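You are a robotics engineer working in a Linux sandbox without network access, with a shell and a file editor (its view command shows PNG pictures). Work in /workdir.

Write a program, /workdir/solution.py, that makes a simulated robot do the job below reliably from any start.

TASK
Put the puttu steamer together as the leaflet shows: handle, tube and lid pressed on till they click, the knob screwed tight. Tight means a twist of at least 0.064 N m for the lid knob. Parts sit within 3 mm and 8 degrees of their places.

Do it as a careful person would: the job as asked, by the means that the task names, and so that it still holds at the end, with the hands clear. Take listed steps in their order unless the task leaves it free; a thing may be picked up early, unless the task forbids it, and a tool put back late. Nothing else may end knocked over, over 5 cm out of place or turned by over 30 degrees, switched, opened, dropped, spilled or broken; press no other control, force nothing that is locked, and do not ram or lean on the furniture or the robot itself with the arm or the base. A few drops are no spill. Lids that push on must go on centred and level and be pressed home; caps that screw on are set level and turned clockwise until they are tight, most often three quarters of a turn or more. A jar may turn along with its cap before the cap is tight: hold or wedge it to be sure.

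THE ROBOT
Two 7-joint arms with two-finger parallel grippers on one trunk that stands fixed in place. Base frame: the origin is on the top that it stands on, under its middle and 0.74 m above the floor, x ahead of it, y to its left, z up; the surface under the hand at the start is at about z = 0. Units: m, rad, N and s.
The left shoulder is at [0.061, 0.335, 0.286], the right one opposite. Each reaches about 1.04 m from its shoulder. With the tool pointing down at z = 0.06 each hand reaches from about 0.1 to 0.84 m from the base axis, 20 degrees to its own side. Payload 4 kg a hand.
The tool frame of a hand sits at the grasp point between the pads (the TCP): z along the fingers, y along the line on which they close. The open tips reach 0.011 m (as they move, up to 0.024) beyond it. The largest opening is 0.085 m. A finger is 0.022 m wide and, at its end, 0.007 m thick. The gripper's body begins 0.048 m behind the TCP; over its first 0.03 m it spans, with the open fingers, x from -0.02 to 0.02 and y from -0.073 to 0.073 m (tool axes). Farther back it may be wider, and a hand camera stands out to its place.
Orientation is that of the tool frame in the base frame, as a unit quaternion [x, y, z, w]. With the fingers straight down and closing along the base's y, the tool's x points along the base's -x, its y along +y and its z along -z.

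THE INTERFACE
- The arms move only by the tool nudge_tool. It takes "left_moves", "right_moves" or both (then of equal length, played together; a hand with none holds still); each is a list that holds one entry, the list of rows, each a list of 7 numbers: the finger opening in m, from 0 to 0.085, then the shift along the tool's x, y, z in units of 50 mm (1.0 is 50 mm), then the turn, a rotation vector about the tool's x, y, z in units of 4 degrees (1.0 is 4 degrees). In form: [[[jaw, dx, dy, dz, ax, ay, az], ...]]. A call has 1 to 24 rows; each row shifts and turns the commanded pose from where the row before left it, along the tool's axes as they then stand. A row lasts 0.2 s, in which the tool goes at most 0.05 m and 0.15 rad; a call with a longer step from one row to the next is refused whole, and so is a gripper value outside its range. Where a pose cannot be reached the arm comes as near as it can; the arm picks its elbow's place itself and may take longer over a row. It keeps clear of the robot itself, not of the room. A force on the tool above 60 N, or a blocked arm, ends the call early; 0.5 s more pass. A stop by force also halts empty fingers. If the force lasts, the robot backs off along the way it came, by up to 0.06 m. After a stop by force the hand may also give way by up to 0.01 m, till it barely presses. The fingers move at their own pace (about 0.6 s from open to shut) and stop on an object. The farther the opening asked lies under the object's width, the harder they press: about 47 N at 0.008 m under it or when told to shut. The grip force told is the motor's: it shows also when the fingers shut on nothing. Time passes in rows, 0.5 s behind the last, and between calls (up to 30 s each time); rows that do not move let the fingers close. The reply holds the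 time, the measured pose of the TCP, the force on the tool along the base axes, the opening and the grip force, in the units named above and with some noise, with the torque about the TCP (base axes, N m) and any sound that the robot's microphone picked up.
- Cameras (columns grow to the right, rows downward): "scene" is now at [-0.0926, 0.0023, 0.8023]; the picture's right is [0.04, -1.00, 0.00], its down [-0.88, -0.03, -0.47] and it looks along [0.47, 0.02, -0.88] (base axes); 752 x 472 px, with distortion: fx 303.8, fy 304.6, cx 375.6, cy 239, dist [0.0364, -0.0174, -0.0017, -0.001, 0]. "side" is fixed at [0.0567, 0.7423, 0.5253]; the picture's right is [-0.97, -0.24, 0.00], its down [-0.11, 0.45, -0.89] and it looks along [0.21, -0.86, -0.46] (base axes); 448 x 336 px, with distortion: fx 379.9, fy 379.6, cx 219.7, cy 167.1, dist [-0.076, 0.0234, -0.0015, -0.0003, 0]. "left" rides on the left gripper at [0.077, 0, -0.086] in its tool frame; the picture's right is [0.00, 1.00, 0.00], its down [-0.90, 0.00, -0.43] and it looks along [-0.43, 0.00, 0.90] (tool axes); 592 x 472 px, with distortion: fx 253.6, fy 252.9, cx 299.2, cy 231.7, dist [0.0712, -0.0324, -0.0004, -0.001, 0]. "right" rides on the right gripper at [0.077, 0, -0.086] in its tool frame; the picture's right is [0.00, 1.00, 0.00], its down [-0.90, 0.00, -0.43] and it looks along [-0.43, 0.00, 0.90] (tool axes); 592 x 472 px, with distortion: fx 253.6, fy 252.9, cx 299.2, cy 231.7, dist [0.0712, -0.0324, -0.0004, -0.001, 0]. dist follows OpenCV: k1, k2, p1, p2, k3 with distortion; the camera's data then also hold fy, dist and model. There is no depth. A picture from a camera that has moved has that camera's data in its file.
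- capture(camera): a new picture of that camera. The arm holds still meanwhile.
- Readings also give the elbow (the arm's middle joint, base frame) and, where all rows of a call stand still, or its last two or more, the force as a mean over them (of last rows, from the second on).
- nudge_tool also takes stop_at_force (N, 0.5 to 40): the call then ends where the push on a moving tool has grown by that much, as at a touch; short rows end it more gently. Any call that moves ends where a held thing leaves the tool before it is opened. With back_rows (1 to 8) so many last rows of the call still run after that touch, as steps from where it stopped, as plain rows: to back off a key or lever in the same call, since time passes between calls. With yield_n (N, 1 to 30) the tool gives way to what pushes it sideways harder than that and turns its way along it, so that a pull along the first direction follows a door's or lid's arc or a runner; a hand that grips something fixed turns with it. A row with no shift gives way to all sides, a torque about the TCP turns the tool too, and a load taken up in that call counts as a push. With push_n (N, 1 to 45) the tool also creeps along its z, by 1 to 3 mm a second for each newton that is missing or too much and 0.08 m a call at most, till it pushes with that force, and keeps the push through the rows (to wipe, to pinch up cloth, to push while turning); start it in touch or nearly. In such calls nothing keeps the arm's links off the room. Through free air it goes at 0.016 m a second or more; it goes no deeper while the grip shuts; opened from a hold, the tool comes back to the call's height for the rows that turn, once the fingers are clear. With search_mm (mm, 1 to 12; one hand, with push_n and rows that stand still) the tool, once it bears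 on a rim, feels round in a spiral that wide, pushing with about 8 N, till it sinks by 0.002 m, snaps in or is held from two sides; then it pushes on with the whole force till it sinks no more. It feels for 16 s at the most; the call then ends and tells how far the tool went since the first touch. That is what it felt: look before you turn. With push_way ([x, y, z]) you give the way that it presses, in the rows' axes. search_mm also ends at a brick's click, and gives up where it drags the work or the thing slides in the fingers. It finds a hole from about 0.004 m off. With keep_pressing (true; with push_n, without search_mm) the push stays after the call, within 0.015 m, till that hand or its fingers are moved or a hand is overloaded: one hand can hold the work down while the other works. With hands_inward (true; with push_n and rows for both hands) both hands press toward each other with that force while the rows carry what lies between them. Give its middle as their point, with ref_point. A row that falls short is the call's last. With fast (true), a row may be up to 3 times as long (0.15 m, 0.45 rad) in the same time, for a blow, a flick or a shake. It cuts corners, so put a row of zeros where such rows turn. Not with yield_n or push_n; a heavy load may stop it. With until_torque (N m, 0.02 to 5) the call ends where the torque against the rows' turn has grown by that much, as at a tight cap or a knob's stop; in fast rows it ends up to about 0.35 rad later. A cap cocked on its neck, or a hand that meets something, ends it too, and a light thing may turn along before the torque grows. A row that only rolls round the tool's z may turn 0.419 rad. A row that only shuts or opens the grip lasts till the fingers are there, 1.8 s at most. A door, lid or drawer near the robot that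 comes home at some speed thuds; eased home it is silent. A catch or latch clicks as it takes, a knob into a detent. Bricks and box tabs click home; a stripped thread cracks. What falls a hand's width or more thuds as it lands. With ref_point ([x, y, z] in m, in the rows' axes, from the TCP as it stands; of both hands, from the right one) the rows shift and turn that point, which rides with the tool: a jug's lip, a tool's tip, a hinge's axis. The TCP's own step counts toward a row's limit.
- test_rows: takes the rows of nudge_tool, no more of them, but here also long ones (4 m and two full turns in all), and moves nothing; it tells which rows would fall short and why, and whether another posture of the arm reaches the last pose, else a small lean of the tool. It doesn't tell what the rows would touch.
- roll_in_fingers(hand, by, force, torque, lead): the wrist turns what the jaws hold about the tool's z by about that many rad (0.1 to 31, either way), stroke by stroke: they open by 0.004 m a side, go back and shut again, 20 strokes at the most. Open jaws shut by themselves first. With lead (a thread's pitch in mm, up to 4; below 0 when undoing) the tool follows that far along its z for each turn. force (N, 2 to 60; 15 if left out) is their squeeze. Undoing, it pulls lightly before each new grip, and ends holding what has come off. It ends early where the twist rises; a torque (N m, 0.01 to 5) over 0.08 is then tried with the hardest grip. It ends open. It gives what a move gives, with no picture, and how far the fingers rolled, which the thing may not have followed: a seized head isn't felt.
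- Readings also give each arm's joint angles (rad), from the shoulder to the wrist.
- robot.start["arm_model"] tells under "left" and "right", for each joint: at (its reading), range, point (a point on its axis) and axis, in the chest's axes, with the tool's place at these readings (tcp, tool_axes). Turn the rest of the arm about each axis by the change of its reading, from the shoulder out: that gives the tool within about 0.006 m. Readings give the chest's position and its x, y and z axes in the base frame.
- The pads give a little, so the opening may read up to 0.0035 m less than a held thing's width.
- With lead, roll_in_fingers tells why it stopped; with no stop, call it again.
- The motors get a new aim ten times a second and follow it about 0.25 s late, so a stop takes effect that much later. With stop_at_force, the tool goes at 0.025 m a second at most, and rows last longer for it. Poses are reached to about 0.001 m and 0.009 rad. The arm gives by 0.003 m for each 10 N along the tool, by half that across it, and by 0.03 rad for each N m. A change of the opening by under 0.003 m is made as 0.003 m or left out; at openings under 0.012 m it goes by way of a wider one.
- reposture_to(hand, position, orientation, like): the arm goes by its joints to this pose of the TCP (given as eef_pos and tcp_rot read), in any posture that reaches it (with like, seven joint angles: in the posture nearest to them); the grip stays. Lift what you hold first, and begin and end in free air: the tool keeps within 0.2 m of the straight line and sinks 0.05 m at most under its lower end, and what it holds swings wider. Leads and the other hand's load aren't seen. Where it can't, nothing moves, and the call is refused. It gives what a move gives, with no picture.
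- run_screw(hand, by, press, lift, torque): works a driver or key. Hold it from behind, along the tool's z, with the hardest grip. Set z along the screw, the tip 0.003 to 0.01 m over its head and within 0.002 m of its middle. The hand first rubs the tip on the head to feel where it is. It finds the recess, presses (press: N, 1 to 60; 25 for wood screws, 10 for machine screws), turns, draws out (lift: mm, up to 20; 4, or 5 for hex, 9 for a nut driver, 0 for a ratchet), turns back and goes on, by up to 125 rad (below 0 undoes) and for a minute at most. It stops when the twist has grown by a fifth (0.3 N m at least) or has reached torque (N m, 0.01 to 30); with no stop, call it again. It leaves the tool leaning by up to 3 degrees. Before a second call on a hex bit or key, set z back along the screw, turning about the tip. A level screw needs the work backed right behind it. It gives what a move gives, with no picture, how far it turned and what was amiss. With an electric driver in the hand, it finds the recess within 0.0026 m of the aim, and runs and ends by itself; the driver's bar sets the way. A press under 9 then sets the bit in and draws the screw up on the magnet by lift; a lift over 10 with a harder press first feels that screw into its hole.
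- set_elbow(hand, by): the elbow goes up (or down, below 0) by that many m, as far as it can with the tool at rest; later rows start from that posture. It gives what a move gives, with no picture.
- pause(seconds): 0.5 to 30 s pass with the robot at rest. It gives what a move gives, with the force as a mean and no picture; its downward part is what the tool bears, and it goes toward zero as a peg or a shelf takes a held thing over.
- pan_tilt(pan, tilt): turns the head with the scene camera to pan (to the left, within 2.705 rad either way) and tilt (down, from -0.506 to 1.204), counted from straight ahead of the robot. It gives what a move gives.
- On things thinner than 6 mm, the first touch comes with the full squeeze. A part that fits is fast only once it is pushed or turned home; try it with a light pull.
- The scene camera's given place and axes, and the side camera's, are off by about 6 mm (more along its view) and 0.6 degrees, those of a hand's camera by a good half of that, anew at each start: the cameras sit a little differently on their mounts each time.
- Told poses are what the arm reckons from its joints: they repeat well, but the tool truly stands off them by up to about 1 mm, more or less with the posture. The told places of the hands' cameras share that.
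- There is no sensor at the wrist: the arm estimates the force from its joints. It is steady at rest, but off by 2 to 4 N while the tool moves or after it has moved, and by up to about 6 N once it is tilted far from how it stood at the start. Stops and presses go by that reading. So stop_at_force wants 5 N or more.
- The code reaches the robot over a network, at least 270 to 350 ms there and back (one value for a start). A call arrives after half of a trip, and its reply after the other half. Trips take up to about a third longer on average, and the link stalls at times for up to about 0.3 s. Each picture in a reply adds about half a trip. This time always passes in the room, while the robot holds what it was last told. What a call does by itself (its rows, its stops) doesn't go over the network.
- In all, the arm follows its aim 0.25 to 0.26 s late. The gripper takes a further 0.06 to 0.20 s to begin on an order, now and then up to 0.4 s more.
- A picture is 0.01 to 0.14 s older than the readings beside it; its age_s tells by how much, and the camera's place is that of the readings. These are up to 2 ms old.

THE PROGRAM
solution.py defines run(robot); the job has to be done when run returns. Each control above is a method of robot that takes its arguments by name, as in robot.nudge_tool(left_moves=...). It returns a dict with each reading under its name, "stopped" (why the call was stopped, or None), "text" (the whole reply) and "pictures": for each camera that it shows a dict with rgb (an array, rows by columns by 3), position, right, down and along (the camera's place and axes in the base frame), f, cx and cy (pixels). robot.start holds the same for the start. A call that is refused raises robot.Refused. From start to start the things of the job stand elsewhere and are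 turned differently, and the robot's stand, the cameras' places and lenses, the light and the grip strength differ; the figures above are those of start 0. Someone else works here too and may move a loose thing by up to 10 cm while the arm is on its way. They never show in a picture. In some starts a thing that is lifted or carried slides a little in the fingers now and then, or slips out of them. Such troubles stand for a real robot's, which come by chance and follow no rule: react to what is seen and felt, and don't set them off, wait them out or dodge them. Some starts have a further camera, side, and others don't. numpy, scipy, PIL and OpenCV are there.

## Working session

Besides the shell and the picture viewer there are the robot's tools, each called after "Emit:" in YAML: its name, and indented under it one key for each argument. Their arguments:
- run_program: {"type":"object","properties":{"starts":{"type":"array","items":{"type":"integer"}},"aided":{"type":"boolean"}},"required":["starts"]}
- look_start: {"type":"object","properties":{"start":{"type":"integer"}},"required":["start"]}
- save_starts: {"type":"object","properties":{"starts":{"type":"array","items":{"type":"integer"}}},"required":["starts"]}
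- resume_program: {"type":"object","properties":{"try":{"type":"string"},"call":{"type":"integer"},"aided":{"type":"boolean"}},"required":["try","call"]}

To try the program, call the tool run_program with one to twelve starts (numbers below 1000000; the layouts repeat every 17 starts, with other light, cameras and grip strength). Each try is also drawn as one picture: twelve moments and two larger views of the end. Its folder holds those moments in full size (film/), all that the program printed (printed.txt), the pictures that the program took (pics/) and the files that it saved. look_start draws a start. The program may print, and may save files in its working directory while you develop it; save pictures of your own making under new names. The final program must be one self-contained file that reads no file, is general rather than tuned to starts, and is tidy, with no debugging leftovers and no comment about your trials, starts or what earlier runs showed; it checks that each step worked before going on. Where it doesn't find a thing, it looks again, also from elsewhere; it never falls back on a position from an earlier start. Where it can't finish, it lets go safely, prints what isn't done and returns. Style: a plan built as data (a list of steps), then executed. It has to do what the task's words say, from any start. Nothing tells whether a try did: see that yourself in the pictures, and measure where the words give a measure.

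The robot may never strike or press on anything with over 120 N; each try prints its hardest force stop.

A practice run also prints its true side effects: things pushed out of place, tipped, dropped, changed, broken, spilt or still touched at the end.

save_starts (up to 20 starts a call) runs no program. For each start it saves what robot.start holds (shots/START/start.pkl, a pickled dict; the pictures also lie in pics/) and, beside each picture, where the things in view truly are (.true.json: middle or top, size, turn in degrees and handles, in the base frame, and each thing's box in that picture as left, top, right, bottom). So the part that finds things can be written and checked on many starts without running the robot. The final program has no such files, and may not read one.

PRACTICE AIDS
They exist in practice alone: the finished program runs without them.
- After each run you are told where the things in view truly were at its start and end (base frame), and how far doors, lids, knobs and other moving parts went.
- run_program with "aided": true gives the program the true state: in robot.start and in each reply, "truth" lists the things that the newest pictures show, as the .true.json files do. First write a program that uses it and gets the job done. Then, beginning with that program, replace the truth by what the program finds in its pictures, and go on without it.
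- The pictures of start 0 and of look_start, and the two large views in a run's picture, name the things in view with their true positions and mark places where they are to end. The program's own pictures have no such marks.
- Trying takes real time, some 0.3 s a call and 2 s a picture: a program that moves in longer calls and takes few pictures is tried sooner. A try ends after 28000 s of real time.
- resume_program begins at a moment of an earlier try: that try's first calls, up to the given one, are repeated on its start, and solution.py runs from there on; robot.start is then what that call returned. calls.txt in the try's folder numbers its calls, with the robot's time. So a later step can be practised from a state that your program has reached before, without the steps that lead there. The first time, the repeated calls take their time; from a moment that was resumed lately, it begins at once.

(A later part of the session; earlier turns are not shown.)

```bash
cd /workdir && wc -l src/*.py && ls runs | tail -20 && cat dev/build.sh
```

```text
   106 src/a_head.py
   205 src/b_solids.py
    99 src/c_parts.py
    80 src/d_kin.py
    83 src/e_hand.py
    85 src/f_room.py
   302 src/g_arm.py
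   123 src/h_view.py
   145 src/i_fit.py
   168 src/j_search.py
    85 src/k_look.py
   230 src/l_eyes.py
   193 src/m_hands.py
   292 src/n_job.py
    52 src/o_plan.py
  2248 total
025_start6
026_start0
027_start0
027_start3
028_start0
028_start2
029_start1
029_start2
030_start1
030_start17
031_start34
031_start4
032_start19
032_start22
032_start25
032_start26
032_start28
032_start31
032_start33
032_start40
#!/bin/bash
# usage: dev/build.sh [extra files appended]
cd /workdir; cat src/*.py "$@" > solution.py
```

```bash
cd /workdir && cat src/m_hands.py
```

```text
# ---------------------------------------------------------------- taking, passing and setting down

Grasp = namedtuple("Grasp", "cost tool width opening")
Target = namedtuple("Target", "poses lift")

SPINS = np.array([turn(Z, angle) for angle in np.arange(24) * 15 * DEG])


def spins(name):
    """The turns about a thing's own axis that make no difference to it."""
    return SPINS[:1] if name in ("handle", "shaft") else SPINS


@functools.cache
def grasps(name):
    """The ways to hold a thing, with the tool's pose in the thing's axes, the most wanted first."""
    found = []
    for pinch in PINCHES[name]:
        width, opening = pinch.width * MM, pinch.opening * MM
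        for lean, side in itertools.product(pinch.leans, (1, -1)):
            way = rotation(pinch.closing * lean * DEG) @ pinch.way
            tool = pose(np.array(pinch.point) * MM - way * (fingertip(width) - pinch.bite * MM),
                        frame(way, side * np.cross(pinch.closing, way)))
            if way[2] < -0.5:
                lowest = apply(tool, hand_balls(width)[:, :3])[:, 2].min()
                tool = shifted(tool, max(0, 2.3 * MM - lowest) * Z)
            balls = carried(tool[None], hand_balls(opening))[0]
            if name not in SHAPES or (SHAPES[name].distance(balls[:, :3]) - balls[:, 3]).min() > 1.5 * MM:
                found.append(Grasp(pinch.cost + min(abs(lean - pinch.leans[0]), 90) / 25 + 0.4 * tool[2, 0],
                                   tool, width, opening))
    return sorted(found, key=lambda grasp: grasp.cost)


def cheapest(options):
    return min(options, key=lambda option: option.cost, default=None)


class Hands:
    """Picks parts up, passes them from hand to hand and sets them down."""

    def __init__(self, rig, eyes):
        self.rig, self.room, self.eyes, self.arms = rig, rig.room, eyes, rig.arms

    def go(self, options):
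        """Travel to the start of the first of these options that can be reached."""
        for option in options[:3]:
            if option.arm.travel(option.q, option.stages):
                return option
        raise Trouble("an arm finds no way")

    def leaves(self, arm, grasp, target, since=None):
        """The ways to bring a part in this grasp to its target and let go."""
        return arm.options(grasp, target.poses @ grasp.tool, pose(target.lift * Z), leaving=True, since=since)

    def choose(self, name, target):
        """The best way to take a part: to its target, else to the other hand, else only to a better spot."""
        direct, spare = [], []
        for grasp in grasps(name):
            if direct and grasp.cost + 2.5 > cheapest(direct).cost:
                break
            for arm in self.arms:
                tools = self.room.poses[name] @ spins(name) @ grasp.tool
                for take in arm.options(grasp, tools, pose(0.08 * Z), (name,))[:1]:
                    leave = cheapest(self.leaves(arm, grasp, target, take.q))
                    if leave:
                        direct.append(take._replace(cost=take.cost + leave.cost - grasp.cost))
                    else:
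                        spare.append(take)
        passable = (take for take in sorted(spare, key=lambda take: take.cost)
                    if any(self.partners(take.arm.other, name, take.grasp, target)))
        if take := cheapest(direct) or next(passable, None) or cheapest(spare):
            return take
        raise Trouble(f"no hand can get at the {name}")

    def fetch(self, name, target, views):
        """Pick a part up; the arm that holds it."""
        take = self.choose(name, target)
        arm, grasp = take.arm, take.grasp._replace(tool=inverse(self.room.poses[name]) @ take.stages[2])
        arm.grip(grasp.opening)
        self.go([take])
        arm.move(take.stages[1])
        if views:
            self.eyes.confirm(name, views + self.eyes.snap(arm.hand))
        else:
            self.eyes.spot(name, *self.eyes.snap(arm.hand), within=0.015)
        self.close_on(arm, grasp, self.room.poses[name])
        T = self.room.poses.pop(name)
        arm.load = Load(name, inverse(arm.tool) @ T, grasp, T[:3, :3])
        arm.move(shifted(arm.aimed, 0.03 * Z), 0.006)
        arm.withdraw()
        return arm

    def close_on(self, arm, grasp, T):
        """Bring the open fingers round a thing at this pose and shut them on it."""
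        tool = T @ grasp.tool
        arm.place(backed(tool, 0.022))
        if arm.feel(tool, 0.004, 9) and gap(arm.tool, tool)[0] > 2.5 * MM:
            raise Trouble("the fingers met something on their way")
        arm.grip(0)
        if abs(arm.width - grasp.width) > 4 * MM:
            arm.grip(grasp.opening)
            raise Trouble("the fingers did not close on the thing as planned")

    def partners(self, taker, name, held, target):
        """The grasps with which an arm can take a part out of the other hand and bring it to its target."""
        giving = np.vstack([*carried(np.array([backed(held.tool, d) for d in (0, 0.02)]), hand_balls(held.opening)),
                            carried(held.tool[None], hand_balls(held.width))[0]])
        for grasp in grasps(name):
            tools = spins(name) @ grasp.tool
            room = np.min([apart(carried(backed(tools, back), hand_balls(opening)), giving).min(1) for back, opening in
                           ((0, grasp.width), (0, grasp.opening), (0.02, grasp.opening))], 0)
            if room.max() > 2 * MM and self.leaves(taker, grasp, target):
                for k in np.argsort(-room)[:2]:
                    if room[k] > 2 * MM:
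                        yield grasp._replace(tool=tools[k])

    def meeting(self, giver, grasp):
        """A posture for each arm in which the other hand faces the held part with this grasp, or None."""
        taker, fixed, opened = giver.other, self.rig.fixed, hand_balls(grasp.opening)
        places = np.array(list(itertools.product((0.28, 0.36, 0.44), (-0.15, 0, 0.15), (0.14, 0.22, 0.3, 0.38))))
        turns = frame(directions((90, 115, 140), 12)[:, None], directions((20, 70, 110, 160), 3)).reshape(-1, 3, 3)
        mine = pose(places[:, None], turns).reshape(-1, 4, 4)
        theirs = mine @ giver.load.place @ grasp.tool
        cost = 4 * mine[:, 2, 3] + sum(angle_between(tools[:, :3, 2], (0.3, -arm.side, -0.3)) ** 2
                                       for arm, tools in ((giver, mine), (taker, theirs)))
        for group in np.array_split(np.argsort(cost)[:3000], 10):
            group = group[giver.hand_room(backed(mine[group], 0.03), giver.bulk(), fixed) > ROOMY]
            group = group[giver.hand_room(mine[group], giver.bulk(), fixed) > ROOMY]
            group = group[taker.hand_room(backed(theirs[group], 0.07), opened, fixed) > ROOMY]
            giving = giver.reach(mine[group], [backed(mine[group], 0.05)], fixed)
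            taking = taker.reach(backed(theirs[group], 0.07), [theirs[group]], fixed)
            total = giving.cost + taking.cost + cost[group]
            for k in np.argsort(total)[:np.isfinite(total).sum()]:
                links = taker.sweep(taking.q[k], [theirs[group[k]]], opened[-20:])
                if apart(links, giver.balls(giving.q[k])).min() > ROOMY:
                    return giving.q[k], taking.q[k]
        return None

    def hand_over(self, giver, target):
        """Pass the held part to the other hand, which holds it in a better way; that hand's arm."""
        taker, name, held = giver.other, giver.load.name, giver.grasp
        plans = ((grasp, self.meeting(giver, grasp)) for grasp in self.partners(taker, name, held, target))
        grasp, postures = next((plan for plan in itertools.islice(plans, 6) if plan[1]), (None, None))
        if grasp is None or not giver.travel(postures[0]):
            raise Misheld(f"the hands cannot meet to pass the {name}")
        giver.claim = giver.balls()
        taker.grip(grasp.opening)
        if not taker.travel(postures[1]):
            raise Misheld(f"the hands cannot meet to pass the {name}")
        self.eyes.gauge(giver, self.eyes.snap(*HANDS), steamer=False)
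        taker.move(backed(giver.held @ grasp.tool, 0.04))
        self.eyes.gauge(giver, self.eyes.snap(*HANDS), steamer=False)
        self.close_on(taker, grasp, giver.held)
        taker.load = Load(name, inverse(taker.tool) @ giver.held, grasp)
        giver.release(held.opening)
        giver.withdraw()
        return taker

    def bring(self, arm, target):
        """Carry the held part to above its target; the option by which it goes on."""
        for _ in range(2):
            if options := self.leaves(arm, arm.grasp, target):
                return self.go(options)
            arm = self.hand_over(arm, target)
        raise Misheld(f"the {arm.load.name} cannot be brought to its place")

    def free_spot(self, name, side, lay=np.eye(3)):
        """A target where a part can lie in this way on the bare table, away from everything and on this side."""
        places = np.array(list(itertools.product(np.arange(0.25, 0.5, 0.02), np.arange(-0.5, 0.5, 0.02), [0])))
        room = np.min([shape.distance(apply(inverse(T), places + 5 * MM * Z)) - (0.07 if other != "board" else 0)
                       for other, shape, T in self.room.things(but=(name,))], 0)
        room = np.minimum(room, np.minimum(places[:, 1] - self.room.right, self.room.left - places[:, 1]) - 0.08)
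        merit = np.minimum(room, 0.06) - 0.05 * length(places - (0.4, 0.42 * side, 0))
        under = np.r_[(lay @ SHAPES[name].centre)[:2], (SHAPES[name].points @ lay[2]).min()]
        return Target(pose(places[merit.argmax()] + 7 * MM * Z) @ SPINS @ pose(-under, lay), 0.08)

    def set_down(self, arm, target):
        """Stand the held part on the table and let go."""
        option = self.bring(arm, target)
        arm, name = option.arm, option.arm.load.name
        arm.place(shifted(option.stages[1], 0.006 * Z))
        arm.feel(shifted(option.stages[1], -0.016 * Z))
        self.room.poses[name] = arm.held
        arm.release(option.grasp.opening)
        arm.withdraw()

    def put_aside(self, arm):
        """Set the held part down on a free spot: upright if this hand can do that, else as it lay."""
        targets = [self.free_spot(arm.load.name, side, lay)
                   for lay in (np.eye(3), arm.load.lay) for side in (arm.side, 0, -arm.side)]
        self.set_down(arm, next((target for target in targets if self.leaves(arm, arm.grasp, target)), targets[0]))
```

```bash
cd /workdir && cat src/n_job.py src/o_plan.py
```

```text
# ---------------------------------------------------------------- the job's steps

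class Job:
    """The steps of putting the steamer together; each checks its own result and raises Trouble otherwise."""

    FORCES = (12, 20, 28, 36, 45)
    STROKE, THREAD = 2.35, 8 * np.pi
    # Both are far over the 0.064 N m asked for, since the wrist's reading wanders by more than that.
    FIRM_TWIST, LEAST_TWIST = 0.35, 0.2

    def __init__(self, robot):
        self.room = Room()
        self.rig = Rig(robot, self.room)
        self.eyes = Eyes(self.rig)
        self.hands = Hands(self.rig, self.eyes)
        self.first_views = [self.eyes.view(robot.start["pictures"][hand], hand) for hand in HANDS]
        self.restless, self.calibrated = set(), False
        self.sounds = {}

    holder = property(lambda self: next((arm for arm in self.rig.arms if arm.load), None))

    def clicked(self, name):
        """Whether a part was heard to click home, and not to pop off since."""
        heard = re.findall("snap|click|pop", " ".join(self.sounds.get(name, ())))
        return bool(heard) and heard[-1] != "pop"

    def survey(self):
        """Measure the table and find the large things on it."""
        self.rig.call("pan_tilt", pan=0.0, tilt=1.1)
        views = self.eyes.snap("scene") + self.first_views if self.first_views else self.eyes.glance()
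        self.first_views = []
        measure_table(self.room, views[0])
        self.eyes.update(views, ("leaflet", "pot", "tube"))
        self.eyes.find_boards(views)
        if not {"leaflet", "pot"} <= set(self.room.poses):
            raise Trouble("the pot or the leaflet does not show")
        self.restless = {name for name in self.room.poses if name in ROUND and self.eyes.stirs(name, views[0])}

    def calibrate(self):
        if "pot" not in self.room.poses:
            self.survey()
        views = self.eyes.calibrate()
        self.calibrated = True
        measure_table(self.room, views[0])
        self.eyes.find_boards(views)
        self.eyes.update(views, [name for name in THINGS if name != "pot"])

    def secure(self, name):
        """Stand a part up on the bare table if it rocks or rolls where it lies."""
        if not self.holder:
            if name not in self.restless or name not in self.room.poses:
                return
            self.eyes.spot(name, self.eyes.look(self.room.centre(name), 0.22, (10, 25), name=name))
        target = self.hands.free_spot(name, self.holder.side if self.holder else np.sign(self.room.centre(name)[1]))
        self.hands.set_down(self.holder or self.hands.fetch(name, target, []), target)
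        self.restless.remove(name)

    def roomy_turn(self):
        """The least turn of the pot after which its handle will crowd neither the robot nor the other things."""
        room, angles = self.room, np.arange(-180, 180, 5) * DEG
        taken = [np.c_[apply(T, shape.points), np.zeros(len(shape.points))]
                 for _, shape, T in room.things(but=("pot", "board", "handle"))]
        taken = np.vstack([self.rig.fixed, *taken])
        taken = taken[taken[:, 2] < 0.2] * (1, 1, 0, 1)
        handles = room.poses["pot"] @ np.array([turn(Z, angle) for angle in angles])
        handles = carried(handles, beads((0.085, 0, 0, 0.012), (0.175, 0, 0, 0.012), 5))
        cramped = 0.045 - apart(handles, taken).min(1)
        behind = 0.17 - handles[:, -1, 0]
        return angles[np.argmin(np.maximum(cramped, 0) / 0.01 + np.maximum(behind, 0) / 0.04 + abs(angles))]

    def make_room(self):
        """Turn the pot on the spot, if its handle would otherwise be in the way."""
        for _ in range(5):
            angle, pot = np.clip(self.roomy_turn(), -50 * DEG, 50 * DEG), self.room.poses["pot"]
            if abs(angle) < 12 * DEG:
                return
            onward = pot @ turn(Z, angle) @ inverse(pot)
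            if not (option := self.hold_on("neck", self.rig.arms, onward)):
                return
            with self.holding(option):
                option.arm.move(onward @ option.arm.aimed)
                self.room.poses["pot"] = onward @ self.room.poses["pot"]
            self.eyes.locate("pot")

    def put_on(self, name):
        """Fetch a part and slide it onto its seat."""
        room, seat = self.room, SEATS[name]
        views = [] if self.holder or name in room.mounted else self.eyes.locate(name)
        if name in room.mounted:
            return
        target = Target(room.seat(name, seat.loose + 3 * MM) @ spins(name), seat.entry - seat.loose + 0.04)
        option = self.hands.bring(self.holder or self.hands.fetch(name, target, views), target)
        arm = option.arm
        arm.claim = arm.sweep(arm.q, option.stages, np.vstack([arm.bulk(), hand_balls(option.grasp.opening)]))
        self.eyes.watch_seat(arm)
        if name in CLICKING:
            self.rig.sounds = self.sounds[name] = []
        self.slide_on(arm)
        if name in ("tube", "lid"):
            self.push_till_click(arm, name)
        room.mount(name, inverse(room.poses["pot"]) @ arm.held)
        arm.release(option.grasp.opening)
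        arm.withdraw()
        if not self.eyes.inspect(name, self.eyes.snap(*HANDS)):
            raise Trouble(f"the {name} did not stay on")

    def over_seat(self, arm, height):
        """The tool's pose that holds its part upright on the line of its seat, at this height."""
        T = self.room.seat(arm.load.name, height)
        if arm.load.name in ROUND:
            T[:3, :3] = swing(arm.held[:3, 2], Z) @ arm.held[:3, :3]
        return T @ inverse(arm.load.place)

    def engage(self, arm, searching):
        """Aim the held part at its seat and lower it a little way on; tells whether it went on, else lifts it."""
        name, seat = arm.load.name, SEATS[arm.load.name]
        engaged = max(seat.entry - 5 * MM, seat.loose)
        passed = (seat.entry + engaged) / 2 + seat.give
        if gap(arm.tool, self.over_seat(arm, seat.entry))[1] > 15 * DEG:
            raise Trouble(f"the {name} has turned in the fingers")
        arm.move(self.over_seat(arm, seat.entry + 6 * MM), 0.01)
        self.eyes.gauge(arm, self.eyes.snap(*HANDS))
        arm.place(self.over_seat(arm, seat.entry + 3 * MM))
        arm.feel(self.over_seat(arm, engaged), force=5)
        if searching and arm.held[2, 3] > passed:
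            arm.push(9, search_mm=3)
            arm.ease()
        self.eyes.gauge(arm, self.eyes.snap(*HANDS))
        x, y, z = (inverse(self.room.seat(name, 0)) @ arm.held)[:3, 3]
        if np.hypot(x, y) < 2 * MM and z < passed:
            return True
        arm.move(shifted(arm.aimed, 0.014 * Z))
        if name == "ring" and apply(arm.grasp.tool, fingertip(arm.width) * Z)[2] < 0:
            raise Misheld("the fingertips stand out under the ring")
        return False

    def slide_on(self, arm):
        """Lower the held part onto its seat; if it keeps meeting the rim, hold the steamer and feel for the way."""
        name, seat = arm.load.name, SEATS[arm.load.name]
        if not any(self.engage(arm, False) for _ in range(2)):
            with self.holding(self.hold_on(HOLDS[name], [arm.other]), pressing=name == "handle"):
                if not any(self.engage(arm, True) for _ in range(2)):
                    raise Trouble(f"the {name} does not go on")
        if arm.held[2, 3] > seat.loose + 8 * MM:
            arm.feel(shifted(arm.aimed, (seat.loose + 3 * MM - arm.held[2, 3]) * Z), 0.003, 8)
        if seat.entry - 5 * MM > seat.loose:
            arm.feel(shifted(arm.aimed, (seat.loose - arm.held[2, 3] - (name != "handle") * 3 * MM) * Z))

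    def push_till_click(self, arm, name):
        """Press down ever harder till the part clicks; last of all a little harder than a push can be asked for."""
        for force in self.FORCES:
            if not self.clicked(name):
                arm.push(force)
        if not self.clicked(name):
            arm.move(shifted(arm.aimed, -2 * MM * Z), 0.5 * MM, still=3)

    def press_home(self, name):
        """Press a part down with the fingertips: the ring till it lies on its ledge, the others till they click."""
        self.put_on(name)
        room, seat, press = self.room, SEATS[name], PRESSES[name]
        if self.clicked(name) and room.mounted[name][2, 3] < seat.home + MM:
            return
        grasp = Grasp(0, pose((press.top + fingertip(press.opening)) * Z, frame(-Z, X)), press.opening, press.opening)
        tools = room.poses["pot"] @ room.mounted[name] @ pose(3 * MM * Z) @ SPINS @ grasp.tool
        with self.working(grasp, tools, "neck" if name == "handle" else None) as arm:
            above = room.poses["pot"] @ room.mounted[name]
            tool = pose(above[:3, 3] + grasp.tool[:3, 3], frame(-Z, arm.tool[:3, 0]))
            arm.place(shifted(tool, 0.012 * Z))
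            if name == "ring":
                arm.feel(shifted(tool, (seat.home - above[2, 3] - 0.012) * Z), 0.002, 28)
            else:
                arm.feel(shifted(tool, -0.006 * Z))
                self.push_till_click(arm, name)
            arm.ease()
            arm.grip(press.opening + 0.01)
        if name in CLICKING and not self.clicked(name):
            if name == "handle":  # it also fits its tab upside down, so it is to be measured and set on anew
                room.loosen(name)
            raise Trouble(f"the {name} has not clicked")
        self.check_home(name)

    def check_home(self, name):
        if not self.eyes.inspect(name) or self.room.mounted[name][2, 3] > SEATS[name].home + MM:
            raise Trouble(f"the {name} is not home")

    def screw_tight(self, name):
        """Turn the knob down its stud, stroke by stroke, till it stalls; the other hand holds the steamer."""
        self.put_on(name)
        room, grasp = self.room, grasps(name)[0]
        tools = room.poses["pot"] @ room.mounted[name] @ SPINS @ grasp.tool
        with self.working(grasp, tools, "stack", rolling=True) as arm:
            arm.centre_wrist()
            tool = pose(room.seat(name, SEATS[name].home)[:3, 3] + grasp.tool[:3, 3], frame(-Z, arm.tool[:3, 0]))
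            tool = tool @ turn(Z, -self.STROKE / 2)
            self.hands.close_on(arm, grasp, tool @ inverse(grasp.tool))
            total = stalls = 0
            while stalls < 3 and total < 1.6 * self.THREAD:
                angle, stopped = self.stroke(arm, tool, self.FIRM_TWIST if total < self.THREAD + 2 else self.LEAST_TWIST)
                total, stalls = total + angle, stalls + 1 if stopped and angle < 0.3 else 0
                arm.release(grasp.opening)
        self.check_home(name)
        if stalls < 3 or not self.clicked("lid"):
            raise Trouble(f"the {name} is not tight")

    def stroke(self, arm, tool, limit):
        """Grip the knob and turn it, pressing so that the lid stays on; the angle, and whether the twist ended it."""
        if arm.jaw:
            arm.place(tool)
            arm.grip(0)
        self.push_till_click(arm, "lid")
        stopped = arm.move(arm.aimed @ turn(Z, self.STROKE), push_n=8, until_torque=limit)
        return gap(tool, arm.tool)[1], stopped

    @contextlib.contextmanager
    def working(self, grasp, tools, hold, rolling=False):
        """Bring a hand over one of these poses on the steamer, which the other hand may hold meanwhile."""
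        work, steady = self.share_out(grasp, tools, hold, rolling)
        with self.holding(steady, pressing=hold == "neck"):
            work.arm.grip(grasp.opening)
            self.hands.go([work])
            try:
                work.arm.move(work.stages[1])
                self.eyes.confirm("pot", self.eyes.snap(work.arm.hand))
                yield work.arm
            finally:
                work.arm.withdraw()

    def share_out(self, grasp, tools, hold, rolling):
        """The best option for the working hand and, if the steamer is to be held, one that suits it for the other."""
        pairs, opened = [], hand_balls(grasp.opening)
        for arm in self.rig.arms:
            for work in arm.options(grasp, tools, pose(0.05 * Z), ("pot",) if rolling else ())[:12:3]:
                arm.claim = arm.sweep(work.q, work.stages, opened)
                if rolling:
                    arm.claim = np.vstack([arm.claim, *carried(tools[::2], opened)])
                steady = hold and self.hold_on(hold, [arm.other])
                arm.claim = None
                if steady or not hold:
                    pairs.append((work.cost + (steady.cost if hold else 0), work, steady))
        if not pairs:
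            raise Trouble("the hands cannot get at the steamer")
        return min(pairs, key=lambda pair: pair[0])[1:]

    def hold_on(self, hold, arms, onward=np.eye(4)):
        """The best option for one of these arms to hold the steamer and make a motion with it, or None."""
        for way in grasps(hold):
            tools = self.room.poses["pot"] @ spins(hold) @ way.tool
            if best := cheapest([option for arm in arms for option in arm.options(way, tools, onward, ("pot",))]):
                return best
        return None

    @contextlib.contextmanager
    def holding(self, option, pressing=False):
        """Hold the steamer meanwhile by this option, if any, and press it onto the table if asked."""
        if not option:
            yield
            return
        arm, grasp = option.arm, option.grasp._replace(tool=inverse(self.room.poses["pot"]) @ option.stages[2])
        arm.grip(grasp.opening)
        self.hands.go([option])
        arm.claim = arm.sweep(arm.q, option.stages, hand_balls(grasp.opening))
        try:
            arm.move(option.stages[1])
            self.eyes.confirm("pot", self.eyes.snap(arm.hand))
            self.hands.close_on(arm, grasp, self.room.poses["pot"])
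            if pressing:
                arm.push(40, keep_pressing=True)
            yield
        finally:
            arm.release(grasp.opening)
            arm.withdraw()

    def recover(self, afresh):
        """Get the hands into free air and see where the steamer now stands; to begin afresh, set a held part down."""
        for arm in self.rig.arms:
            arm.withdraw()
        if afresh:
            self.clear_hands()
        if self.calibrated:
            self.eyes.locate("pot")
            if not (self.holder or self.room.mounted):
                self.make_room()

    def clear_hands(self):
        for arm in self.rig.arms:
            arm.withdraw()
        if arm := self.holder:
            self.hands.put_aside(arm)
        for arm in self.rig.arms:
            arm.park()


# ---------------------------------------------------------------- the plan

Step = namedtuple("Step", "text action arguments", defaults=((),))

PLAN = [
    Step("survey the table", Job.survey),
    Step("keep the tube from rolling away", Job.secure, ("tube",)),
    Step("calibrate the cameras", Job.calibrate),
    Step("make room for the handle", Job.make_room),
    Step("set the handle on its tab", Job.put_on, ("handle",)),
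    Step("press the handle on till it clicks", Job.press_home, ("handle",)),
    Step("set the gasket on the neck", Job.put_on, ("ring",)),
    Step("push the gasket down onto its ledge", Job.press_home, ("ring",)),
    Step("lay the steam disc on the neck", Job.put_on, ("disc",)),
    Step("set the tube over the neck", Job.put_on, ("tube",)),
    Step("press the tube on till it clicks", Job.press_home, ("tube",)),
    Step("slide the sleeve onto the tube", Job.put_on, ("sleeve",)),
    Step("see that the tube is still home", Job.press_home, ("tube",)),
    Step("set the lid on the tube", Job.put_on, ("lid",)),
    Step("press the lid on till it clicks", Job.press_home, ("lid",)),
    Step("set the knob on its stud", Job.put_on, ("knob",)),
    Step("screw the knob tight", Job.screw_tight, ("knob",)),
    Step("take the hands clear", Job.clear_hands),
]
ATTEMPTS = 8


def carry_out(job, step):
    """Try a step till its own checks pass; tells whether they did."""
    misheld = False
    for attempt in range(ATTEMPTS):
        try:
            if attempt:
                job.recover(afresh=misheld or attempt % 3 == 0)
            step.action(job, *step.arguments)
            return True
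        except (Trouble, job.rig.robot.Refused) as trouble:
            print(f"{step.text}: {trouble}")
            misheld = isinstance(trouble, Misheld)
    return False


def run(robot):
    job = Job(robot)
    for number, step in enumerate(PLAN):
        if not carry_out(job, step):
            carry_out(job, PLAN[-1])
            print("Not done:", "; ".join(step.text for step in PLAN[number:-1] or PLAN[-1:]))
            return
    print("The steamer is put together.")
```

```bash
cd /workdir && cat src/a_head.py src/c_parts.py src/f_room.py
```

```text
import contextlib
import copy
import functools
import itertools
import re
from collections import namedtuple

import cv2
import numpy as np
from scipy.spatial.distance import cdist
from scipy.spatial.transform import Rotation

MM = 0.001
DEG = np.pi / 180
X, Y, Z = np.eye(3)
HANDS = ("left", "right")


# ---------------------------------------------------------------- rigid poses

def length(v):
    return np.sqrt(np.einsum("...i,...i", v, v))


def unit(v):
    v = np.asarray(v, float)
    return v / np.maximum(length(v), 1e-12)[..., None]


def pose(p=(0, 0, 0), R=np.eye(3)):
    """A pose, or a stack of them, from places and axes."""
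    T = np.zeros(np.broadcast_shapes(np.shape(p)[:-1], np.shape(R)[:-2]) + (4, 4))
    T[..., :3, :3], T[..., :3, 3], T[..., 3, 3] = R, p, 1
    return T


def rotation(rotvec):
    return cv2.Rodrigues(np.asarray(rotvec, float).reshape(3, 1))[0]


def rotvec(R):
    return Rotation.from_matrix(R[:3, :3]).as_rotvec()


def turn(axis, angle):
    return pose(R=rotation(np.asarray(axis, float) * angle))


def twist(v):
    """The pose of a small motion: three shifts, then a rotation vector."""
    return pose(v[:3], rotation(v[3:6]))


def untwist(T):
    return np.r_[T[:3, 3], rotvec(T)]


def inverse(T):
    return pose(-T[:3, :3].T @ T[:3, 3], T[:3, :3].T)


def apply(T, points):
    return np.asarray(points) @ T[:3, :3].T + T[:3, 3]


def shifted(T, d):
    """One pose or a stack of them, moved by d in the base's axes."""
    return pose(T[..., :3, 3] + d, T[..., :3, :3])


def backed(T, distance):
    """One pose or a stack of them, moved back along its own z."""
    return T @ pose(-distance * Z)


def angle_between(a, b):
    return np.arccos(np.clip(np.sum(unit(a) * unit(b), axis=-1), -1, 1))


def swing(a, b):
    """The least rotation that takes direction a to direction b."""
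    axis = np.cross(a, b)
    if length(axis) < 1e-9:
        axis = np.cross(a, X if abs(unit(a)[0]) < 0.9 else Y)
    return rotation(unit(axis) * angle_between(a, b))


def frame(z, x):
    """Axes whose z is given and whose x is as near to the given x as can be."""
    z = unit(z)
    y = unit(np.cross(z, x))
    return np.stack(np.broadcast_arrays(np.cross(y, z), y, z), -1)


def heading(angle):
    return np.stack([np.cos(angle), np.sin(angle), 0.0 * angle], -1)


def gap(A, B):
    """The distance and the angle between two poses."""
    return length(A[:3, 3] - B[:3, 3]), length(rotvec(A[:3, :3].T @ B[:3, :3]))


def between(A, B, s):
    R = A[:3, :3] @ rotation(s * rotvec(A[:3, :3].T @ B[:3, :3]))
    return pose((1 - s) * A[:3, 3] + s * B[:3, 3], R)


# ---------------------------------------------------------------- the steamer's parts (sizes in mm)

def pipe(inner, outer, height):
    return Lathe([(inner, 0), (outer, 0), (outer, height), (inner, height)])


SHAPES = {
    "pot": Shape(
        Lathe([(0, 0), (42, 0), (52, 6), (60, 14), (64, 24), (65, 34), (63.6, 44), (60.3, 54), (54, 64), (47.5, 72),
               (36, 79), (28, 82), (30, 82), (30, 87.5), (23, 87.5), (23, 112), (20.2, 112), (20.2, 85.5), (0, 85.5)]),
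        block(59, 88, -9, 9, 52.5, 57.7), block(79.4, 84.4, -7, 7, 57.7, 75.6)),
    "handle": Shape(
        Prism([rectangle(-8, 8, -13, 13), rectangle(-2.9, 2.9, -7.4, 7.4)[::-1]], 0, 21.6),
        Prism([[(8, -7.2), (92.4, -11.5), (101.4, -7), (101.4, 7), (92.4, 11.5), (8, 7.2)]], 0.6, 16.6)),
    "ring": Shape(pipe(23.2, 29, 9)),
    "disc": Shape(Lathe([(0, 0), (18.5, 0), (18.5, 6.7), (22.3, 6.7), (22.3, 9), (6, 9), (6, 25), (0, 25)])),
    "tube": Shape(Lathe([(23.4, 0), (26, 0), (26, 38), (28.4, 38), (28.4, 42.5), (26, 42.5), (26, 140), (23.4, 140)])),
    "sleeve": Shape(pipe(26.7, 30, 58)),
    "lid": Shape(Lathe([(26.4, 0), (29.4, 0), (29.4, 12), (2.5, 12), (2.5, 20), (0, 20), (0, 10), (26.4, 10)])),
    "knob": Shape(Lathe([(2.8, 0), (7.7, 0), (7.7, 10), (12.6, 10), (12.6, 19.7), (0, 22), (0, 9), (2.8, 9)])),
    "board": Shape(block(-85, 85, -125, 125, 0, 10), pitch=20 * MM),
    "leaflet": Shape(Moved(Prism([[(0, 0), (191, 0), (135, 265)]], -210, 210), turn(X, 90 * DEG)), pitch=20 * MM),
}

# An upright tube mirrors the table: only its mouth has the colour of steel.
MOUTH = Lathe([(0, 139), (26, 139), (26, 140), (0, 140)]).skin(4 * MM)

FINISHES = {"leaflet": "paper", "pot": "steel", "tube": "steel", "ring": "orange", "sleeve": "brown",
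            "handle": "black", "lid": "steel", "disc": "steel", "knob": "black", "board": "board"}
THINGS = ("leaflet", "pot", "tube", "ring", "sleeve", "handle", "disc", "lid", "knob")
STANDING = ("leaflet", "pot", "board")
ROUND = ("ring", "disc", "tube", "sleeve", "lid", "knob")
EITHER_WAY = ("ring", "sleeve")
CLICKING = ("handle", "tube", "lid")


def swerve(name, A, B):
    """By how much two poses of a thing differ in their turn; a round part's turn about its own axis is none."""
    angle = angle_between(A[:3, 2], B[:3, 2]) if name in ROUND else gap(A, B)[1]
    return min(angle, np.pi - angle) if name in EITHER_WAY else angle


def tipped(tilts, step):
    """The axes of a round part at these tilts, in directions a step apart (degrees)."""
    return [rotation(heading(angle) * tilt * DEG) for tilt in tilts
            for angle in np.linspace(0, 2 * np.pi, max(1, round(360 * np.sin(tilt * DEG) / step)), endpoint=False)]


def turned(yaws, rolls=(0,)):
    return [rotation(Z * yaw * DEG) @ rotation(X * roll * DEG) for roll in rolls for yaw in yaws]


WAYS_TO_LIE = {
    "leaflet": turned(range(-18, 19, 3)), "board": turned(range(0, 180, 5)), "pot": turned(range(0, 360, 10)),
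    "handle": turned(range(0, 360, 6), (0, 90, 180, 270)), "tube": tipped((0, 91, 180), 8),
    "ring": tipped((0, 18, 36), 16), "sleeve": tipped((0, 14, 90), 15), "lid": tipped((0, 18, 36, 90, 162), 18),
    "disc": tipped((0, 28, 60, 135, 160), 22), "knob": tipped((0, 25, 66, 90, 155, 180), 24),
}

# Where each part goes: how far out from the pot's axis; the height of its foot where it begins to engage, where it
# can be let go and where it is home; and by how much it may stand higher since it is soft.
Seat = namedtuple("Seat", "out entry loose home give", defaults=(0,))
SEATS = {name: Seat(*np.array(sizes) * MM) for name, sizes in {
    "handle": (82, 75.6, 61.5, 58), "ring": (0, 112, 109.5, 87.5, 3), "disc": (0, 112, 105.3, 105.3),
    "tube": (0, 114.3, 98, 97), "sleeve": (0, 237, 139.5, 139.5), "lid": (0, 237, 228.3, 227),
    "knob": (0, 248, 243.5, 239.5)}.items()}

# Where the pads may meet a thing: the point between them, its width there, the opening to come with, how far the
# tips go past the point, the fingers' leans from straight down (degrees, the most wanted first) and a cost.
Pinch = namedtuple("Pinch", "point width opening bite leans cost closing way", defaults=(0, Y, -Z))
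PINCHES = {
    "handle": [Pinch((0, 0, 15), 26, 46, 6, (0, 20, -20, 45, -45, 135, 180, 225)),
               Pinch((55, 0, 8), 22, 44, 4, (0, 45, -45, 135, 180, 225), 2),
               Pinch((55, 0, 8), 16, 40, 5, (0, 30, -30, 150, 180, 210), 2, Z, Y)],
    "ring": [Pinch((0, 26.1, 5), 7, 25, 2.7, (0,)), Pinch((0, 26.1, 5), 7, 25, 2.7, (20,), 6)],
    "disc": [Pinch((0, 0, 19), 12, 32, 6, (0, 20, 45, 70, 90)), Pinch((0, 0, 3), 37, 60, 3, (180,), 2),
             Pinch((0, 0, 8), 44.6, 66, 4, (0, 30, 60, 90, 120, 150, 180), 3)],
    "tube": [Pinch((0, 0, 100), 52, 85, 12, (60, 75, 45, 90, 120)), Pinch((0, 0, 130), 52, 80, 10, (0, 25)),
             Pinch((0, 0, 72), 52, 85, 12, (75, 60, 90, 120), 1), Pinch((0, 0, 14), 52, 80, 10, (180, 135, 90), 2)],
    "sleeve": [Pinch((0, 0, 50), 60, 82, 8, (0, 25)), Pinch((0, 0, 36), 60, 85, 9, (45, 65, 90, 120), 1)],
    "lid": [Pinch((0, 0, 7), 58.8, 82, 4, (0, 180)), Pinch((0, 0, 7), 58.8, 82, 6, (45, 90, 135), 2)],
    "knob": [Pinch((0, 0, 16), 26, 46, 4.5, (0, 25, 45, 65)), Pinch((0, 0, 5), 15.4, 38, 2.5, (180,), 2),
             Pinch((0, 0, -1), 15.4, 38, 6, (160,), 3), Pinch((0, 0, -7), 15.4, 38, 11, (135,), 4),
             Pinch((0, 0, 15), 26, 46, 4, (90, 135, 180), 3)],
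    "neck": [Pinch((0, 0, 102), 46, 70, 6, (25, 40, 55))],
    "shaft": [Pinch((145, 0, 66), 23, 44, 6, (0, 30, -30, 55))],
    "stack": [Pinch((0, 0, 119), 52, 80, 10, (70, 80)), Pinch((0, 0, 212), 52, 80, 10, (90, 80), 1)],
}

# Where the other hand holds the steamer while a part is felt onto its seat.
HOLDS = {"handle": "neck", "ring": "shaft", "disc": "shaft", "tube": "shaft", "sleeve": "stack", "lid": "stack",
         "knob": "stack"}

# How the fingertips press a part home: their opening and the height of its top over its foot.
Press = namedtuple("Press", "opening top")
PRESSES = {"handle": Press(0, 22 * MM), "ring": Press(49 * MM, 8.5 * MM), "tube": Press(42 * MM, 140 * MM),
           "lid": Press(30 * MM, 12 * MM)}


# ---------------------------------------------------------------- what is known of the room

class Trouble(Exception):
    """Something went wrong that a fresh attempt may mend."""


class Misheld(Trouble):
    """The held part cannot go to its place as it sits in the fingers."""


class Room:
    """The table's bounds and the poses of what stands on it."""

    DEPTH, SHELF_DEPTH, SHELF_HEIGHT = 0.8, 0.37, 0.77

    def __init__(self):
        self.back, self.right, self.left = 0.62, -0.55, 0.6
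        self.boards = []
        self.poses = {}
        self.mounted = {}
        self.steamer = SHAPES["pot"]

    bounds = property(lambda self: np.array([(self.back - self.DEPTH, self.right), (self.back, self.left)]))

    def mount(self, name, place):
        """Count a part to the steamer, at a place in the pot's axes, or (with None) no longer."""
        self.poses.pop(name, None)
        self.mounted.pop(name, None)
        if place is not None:
            self.mounted[name] = place
        self.steamer = Shape(SHAPES["pot"], *(Moved(SHAPES[n], T) for n, T in self.mounted.items()))

    def note(self, name, T):
        """Take a better pose of a thing; a round part keeps its turn about its own axis, which does not show."""
        old = self.poses[name][:3, :3]
        self.poses[name] = pose(T[:3, 3], swing(old[:, 2], T[:3, 2]) @ old) if name in ROUND else T

    def loosen(self, name):
        T = self.poses["pot"] @ self.mounted[name]
        self.mount(name, None)
        self.poses[name] = T

    def shape(self, name):
        return self.steamer if name == "pot" else SHAPES[name]

    def things(self, but=()):
        named = [*self.poses.items(), *(("board", T) for T in self.boards)]
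        return [(name, self.shape(name), T) for name, T in named if name not in but]

    def solids(self, but=()):
        """The shapes and poses of the things that may hide a part."""
        return [(shape, T) for _, shape, T in self.things((*but, "board", "leaflet"))]

    def centre(self, name):
        return apply(self.poses[name], self.shape(name).centre)

    def seat(self, name, height):
        """The pose of a part on the line along which it goes on, at a height over the table."""
        return self.poses["pot"] @ pose((SEATS[name].out, 0, height))

    def clearance(self, balls, but=(), floor=0.0):
        """How far each ball is from the table, the walls, the wall shelf and the things (0.05 m at most)."""
        (x, y, z), r = np.moveaxis(balls[..., :3], -1, 0), balls[..., 3]
        shelf = np.maximum(self.back - self.SHELF_DEPTH - x, self.SHELF_HEIGHT - z)
        d = np.minimum.reduce([z - floor, self.back - x, y - self.right, self.left - y, shelf]) - r
        for name, shape, T in self.things(but):
            near = length(balls[..., :3] - apply(T, shape.centre)) - r < shape.radius + 0.05
            if near.any():
                off = shape.distance(apply(inverse(T), balls[near][:, :3])) - r[near]
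                d[near] = np.minimum(d[near], off - (10 * MM if name == "leaflet" else 0))
        return np.minimum(d, 0.05)


def apart(balls, others):
    """How far each ball is from the other balls (0.05 m at most)."""
    def gaps(a, b):
        return cdist(a[:, :3], b[:, :3]) - a[:, 3:] - b[:, 3]

    flat, (hulls, groups) = balls.reshape(-1, 4), bundles(others)
    near, d = gaps(flat, hulls) < 0.05, np.full(len(flat), 0.05)
    for k in np.flatnonzero(near.any(0)):
        d[near[:, k]] = np.minimum(d[near[:, k]], gaps(flat[near[:, k]], others[groups == k]).min(1))
    return d.reshape(balls.shape[:-1])
```

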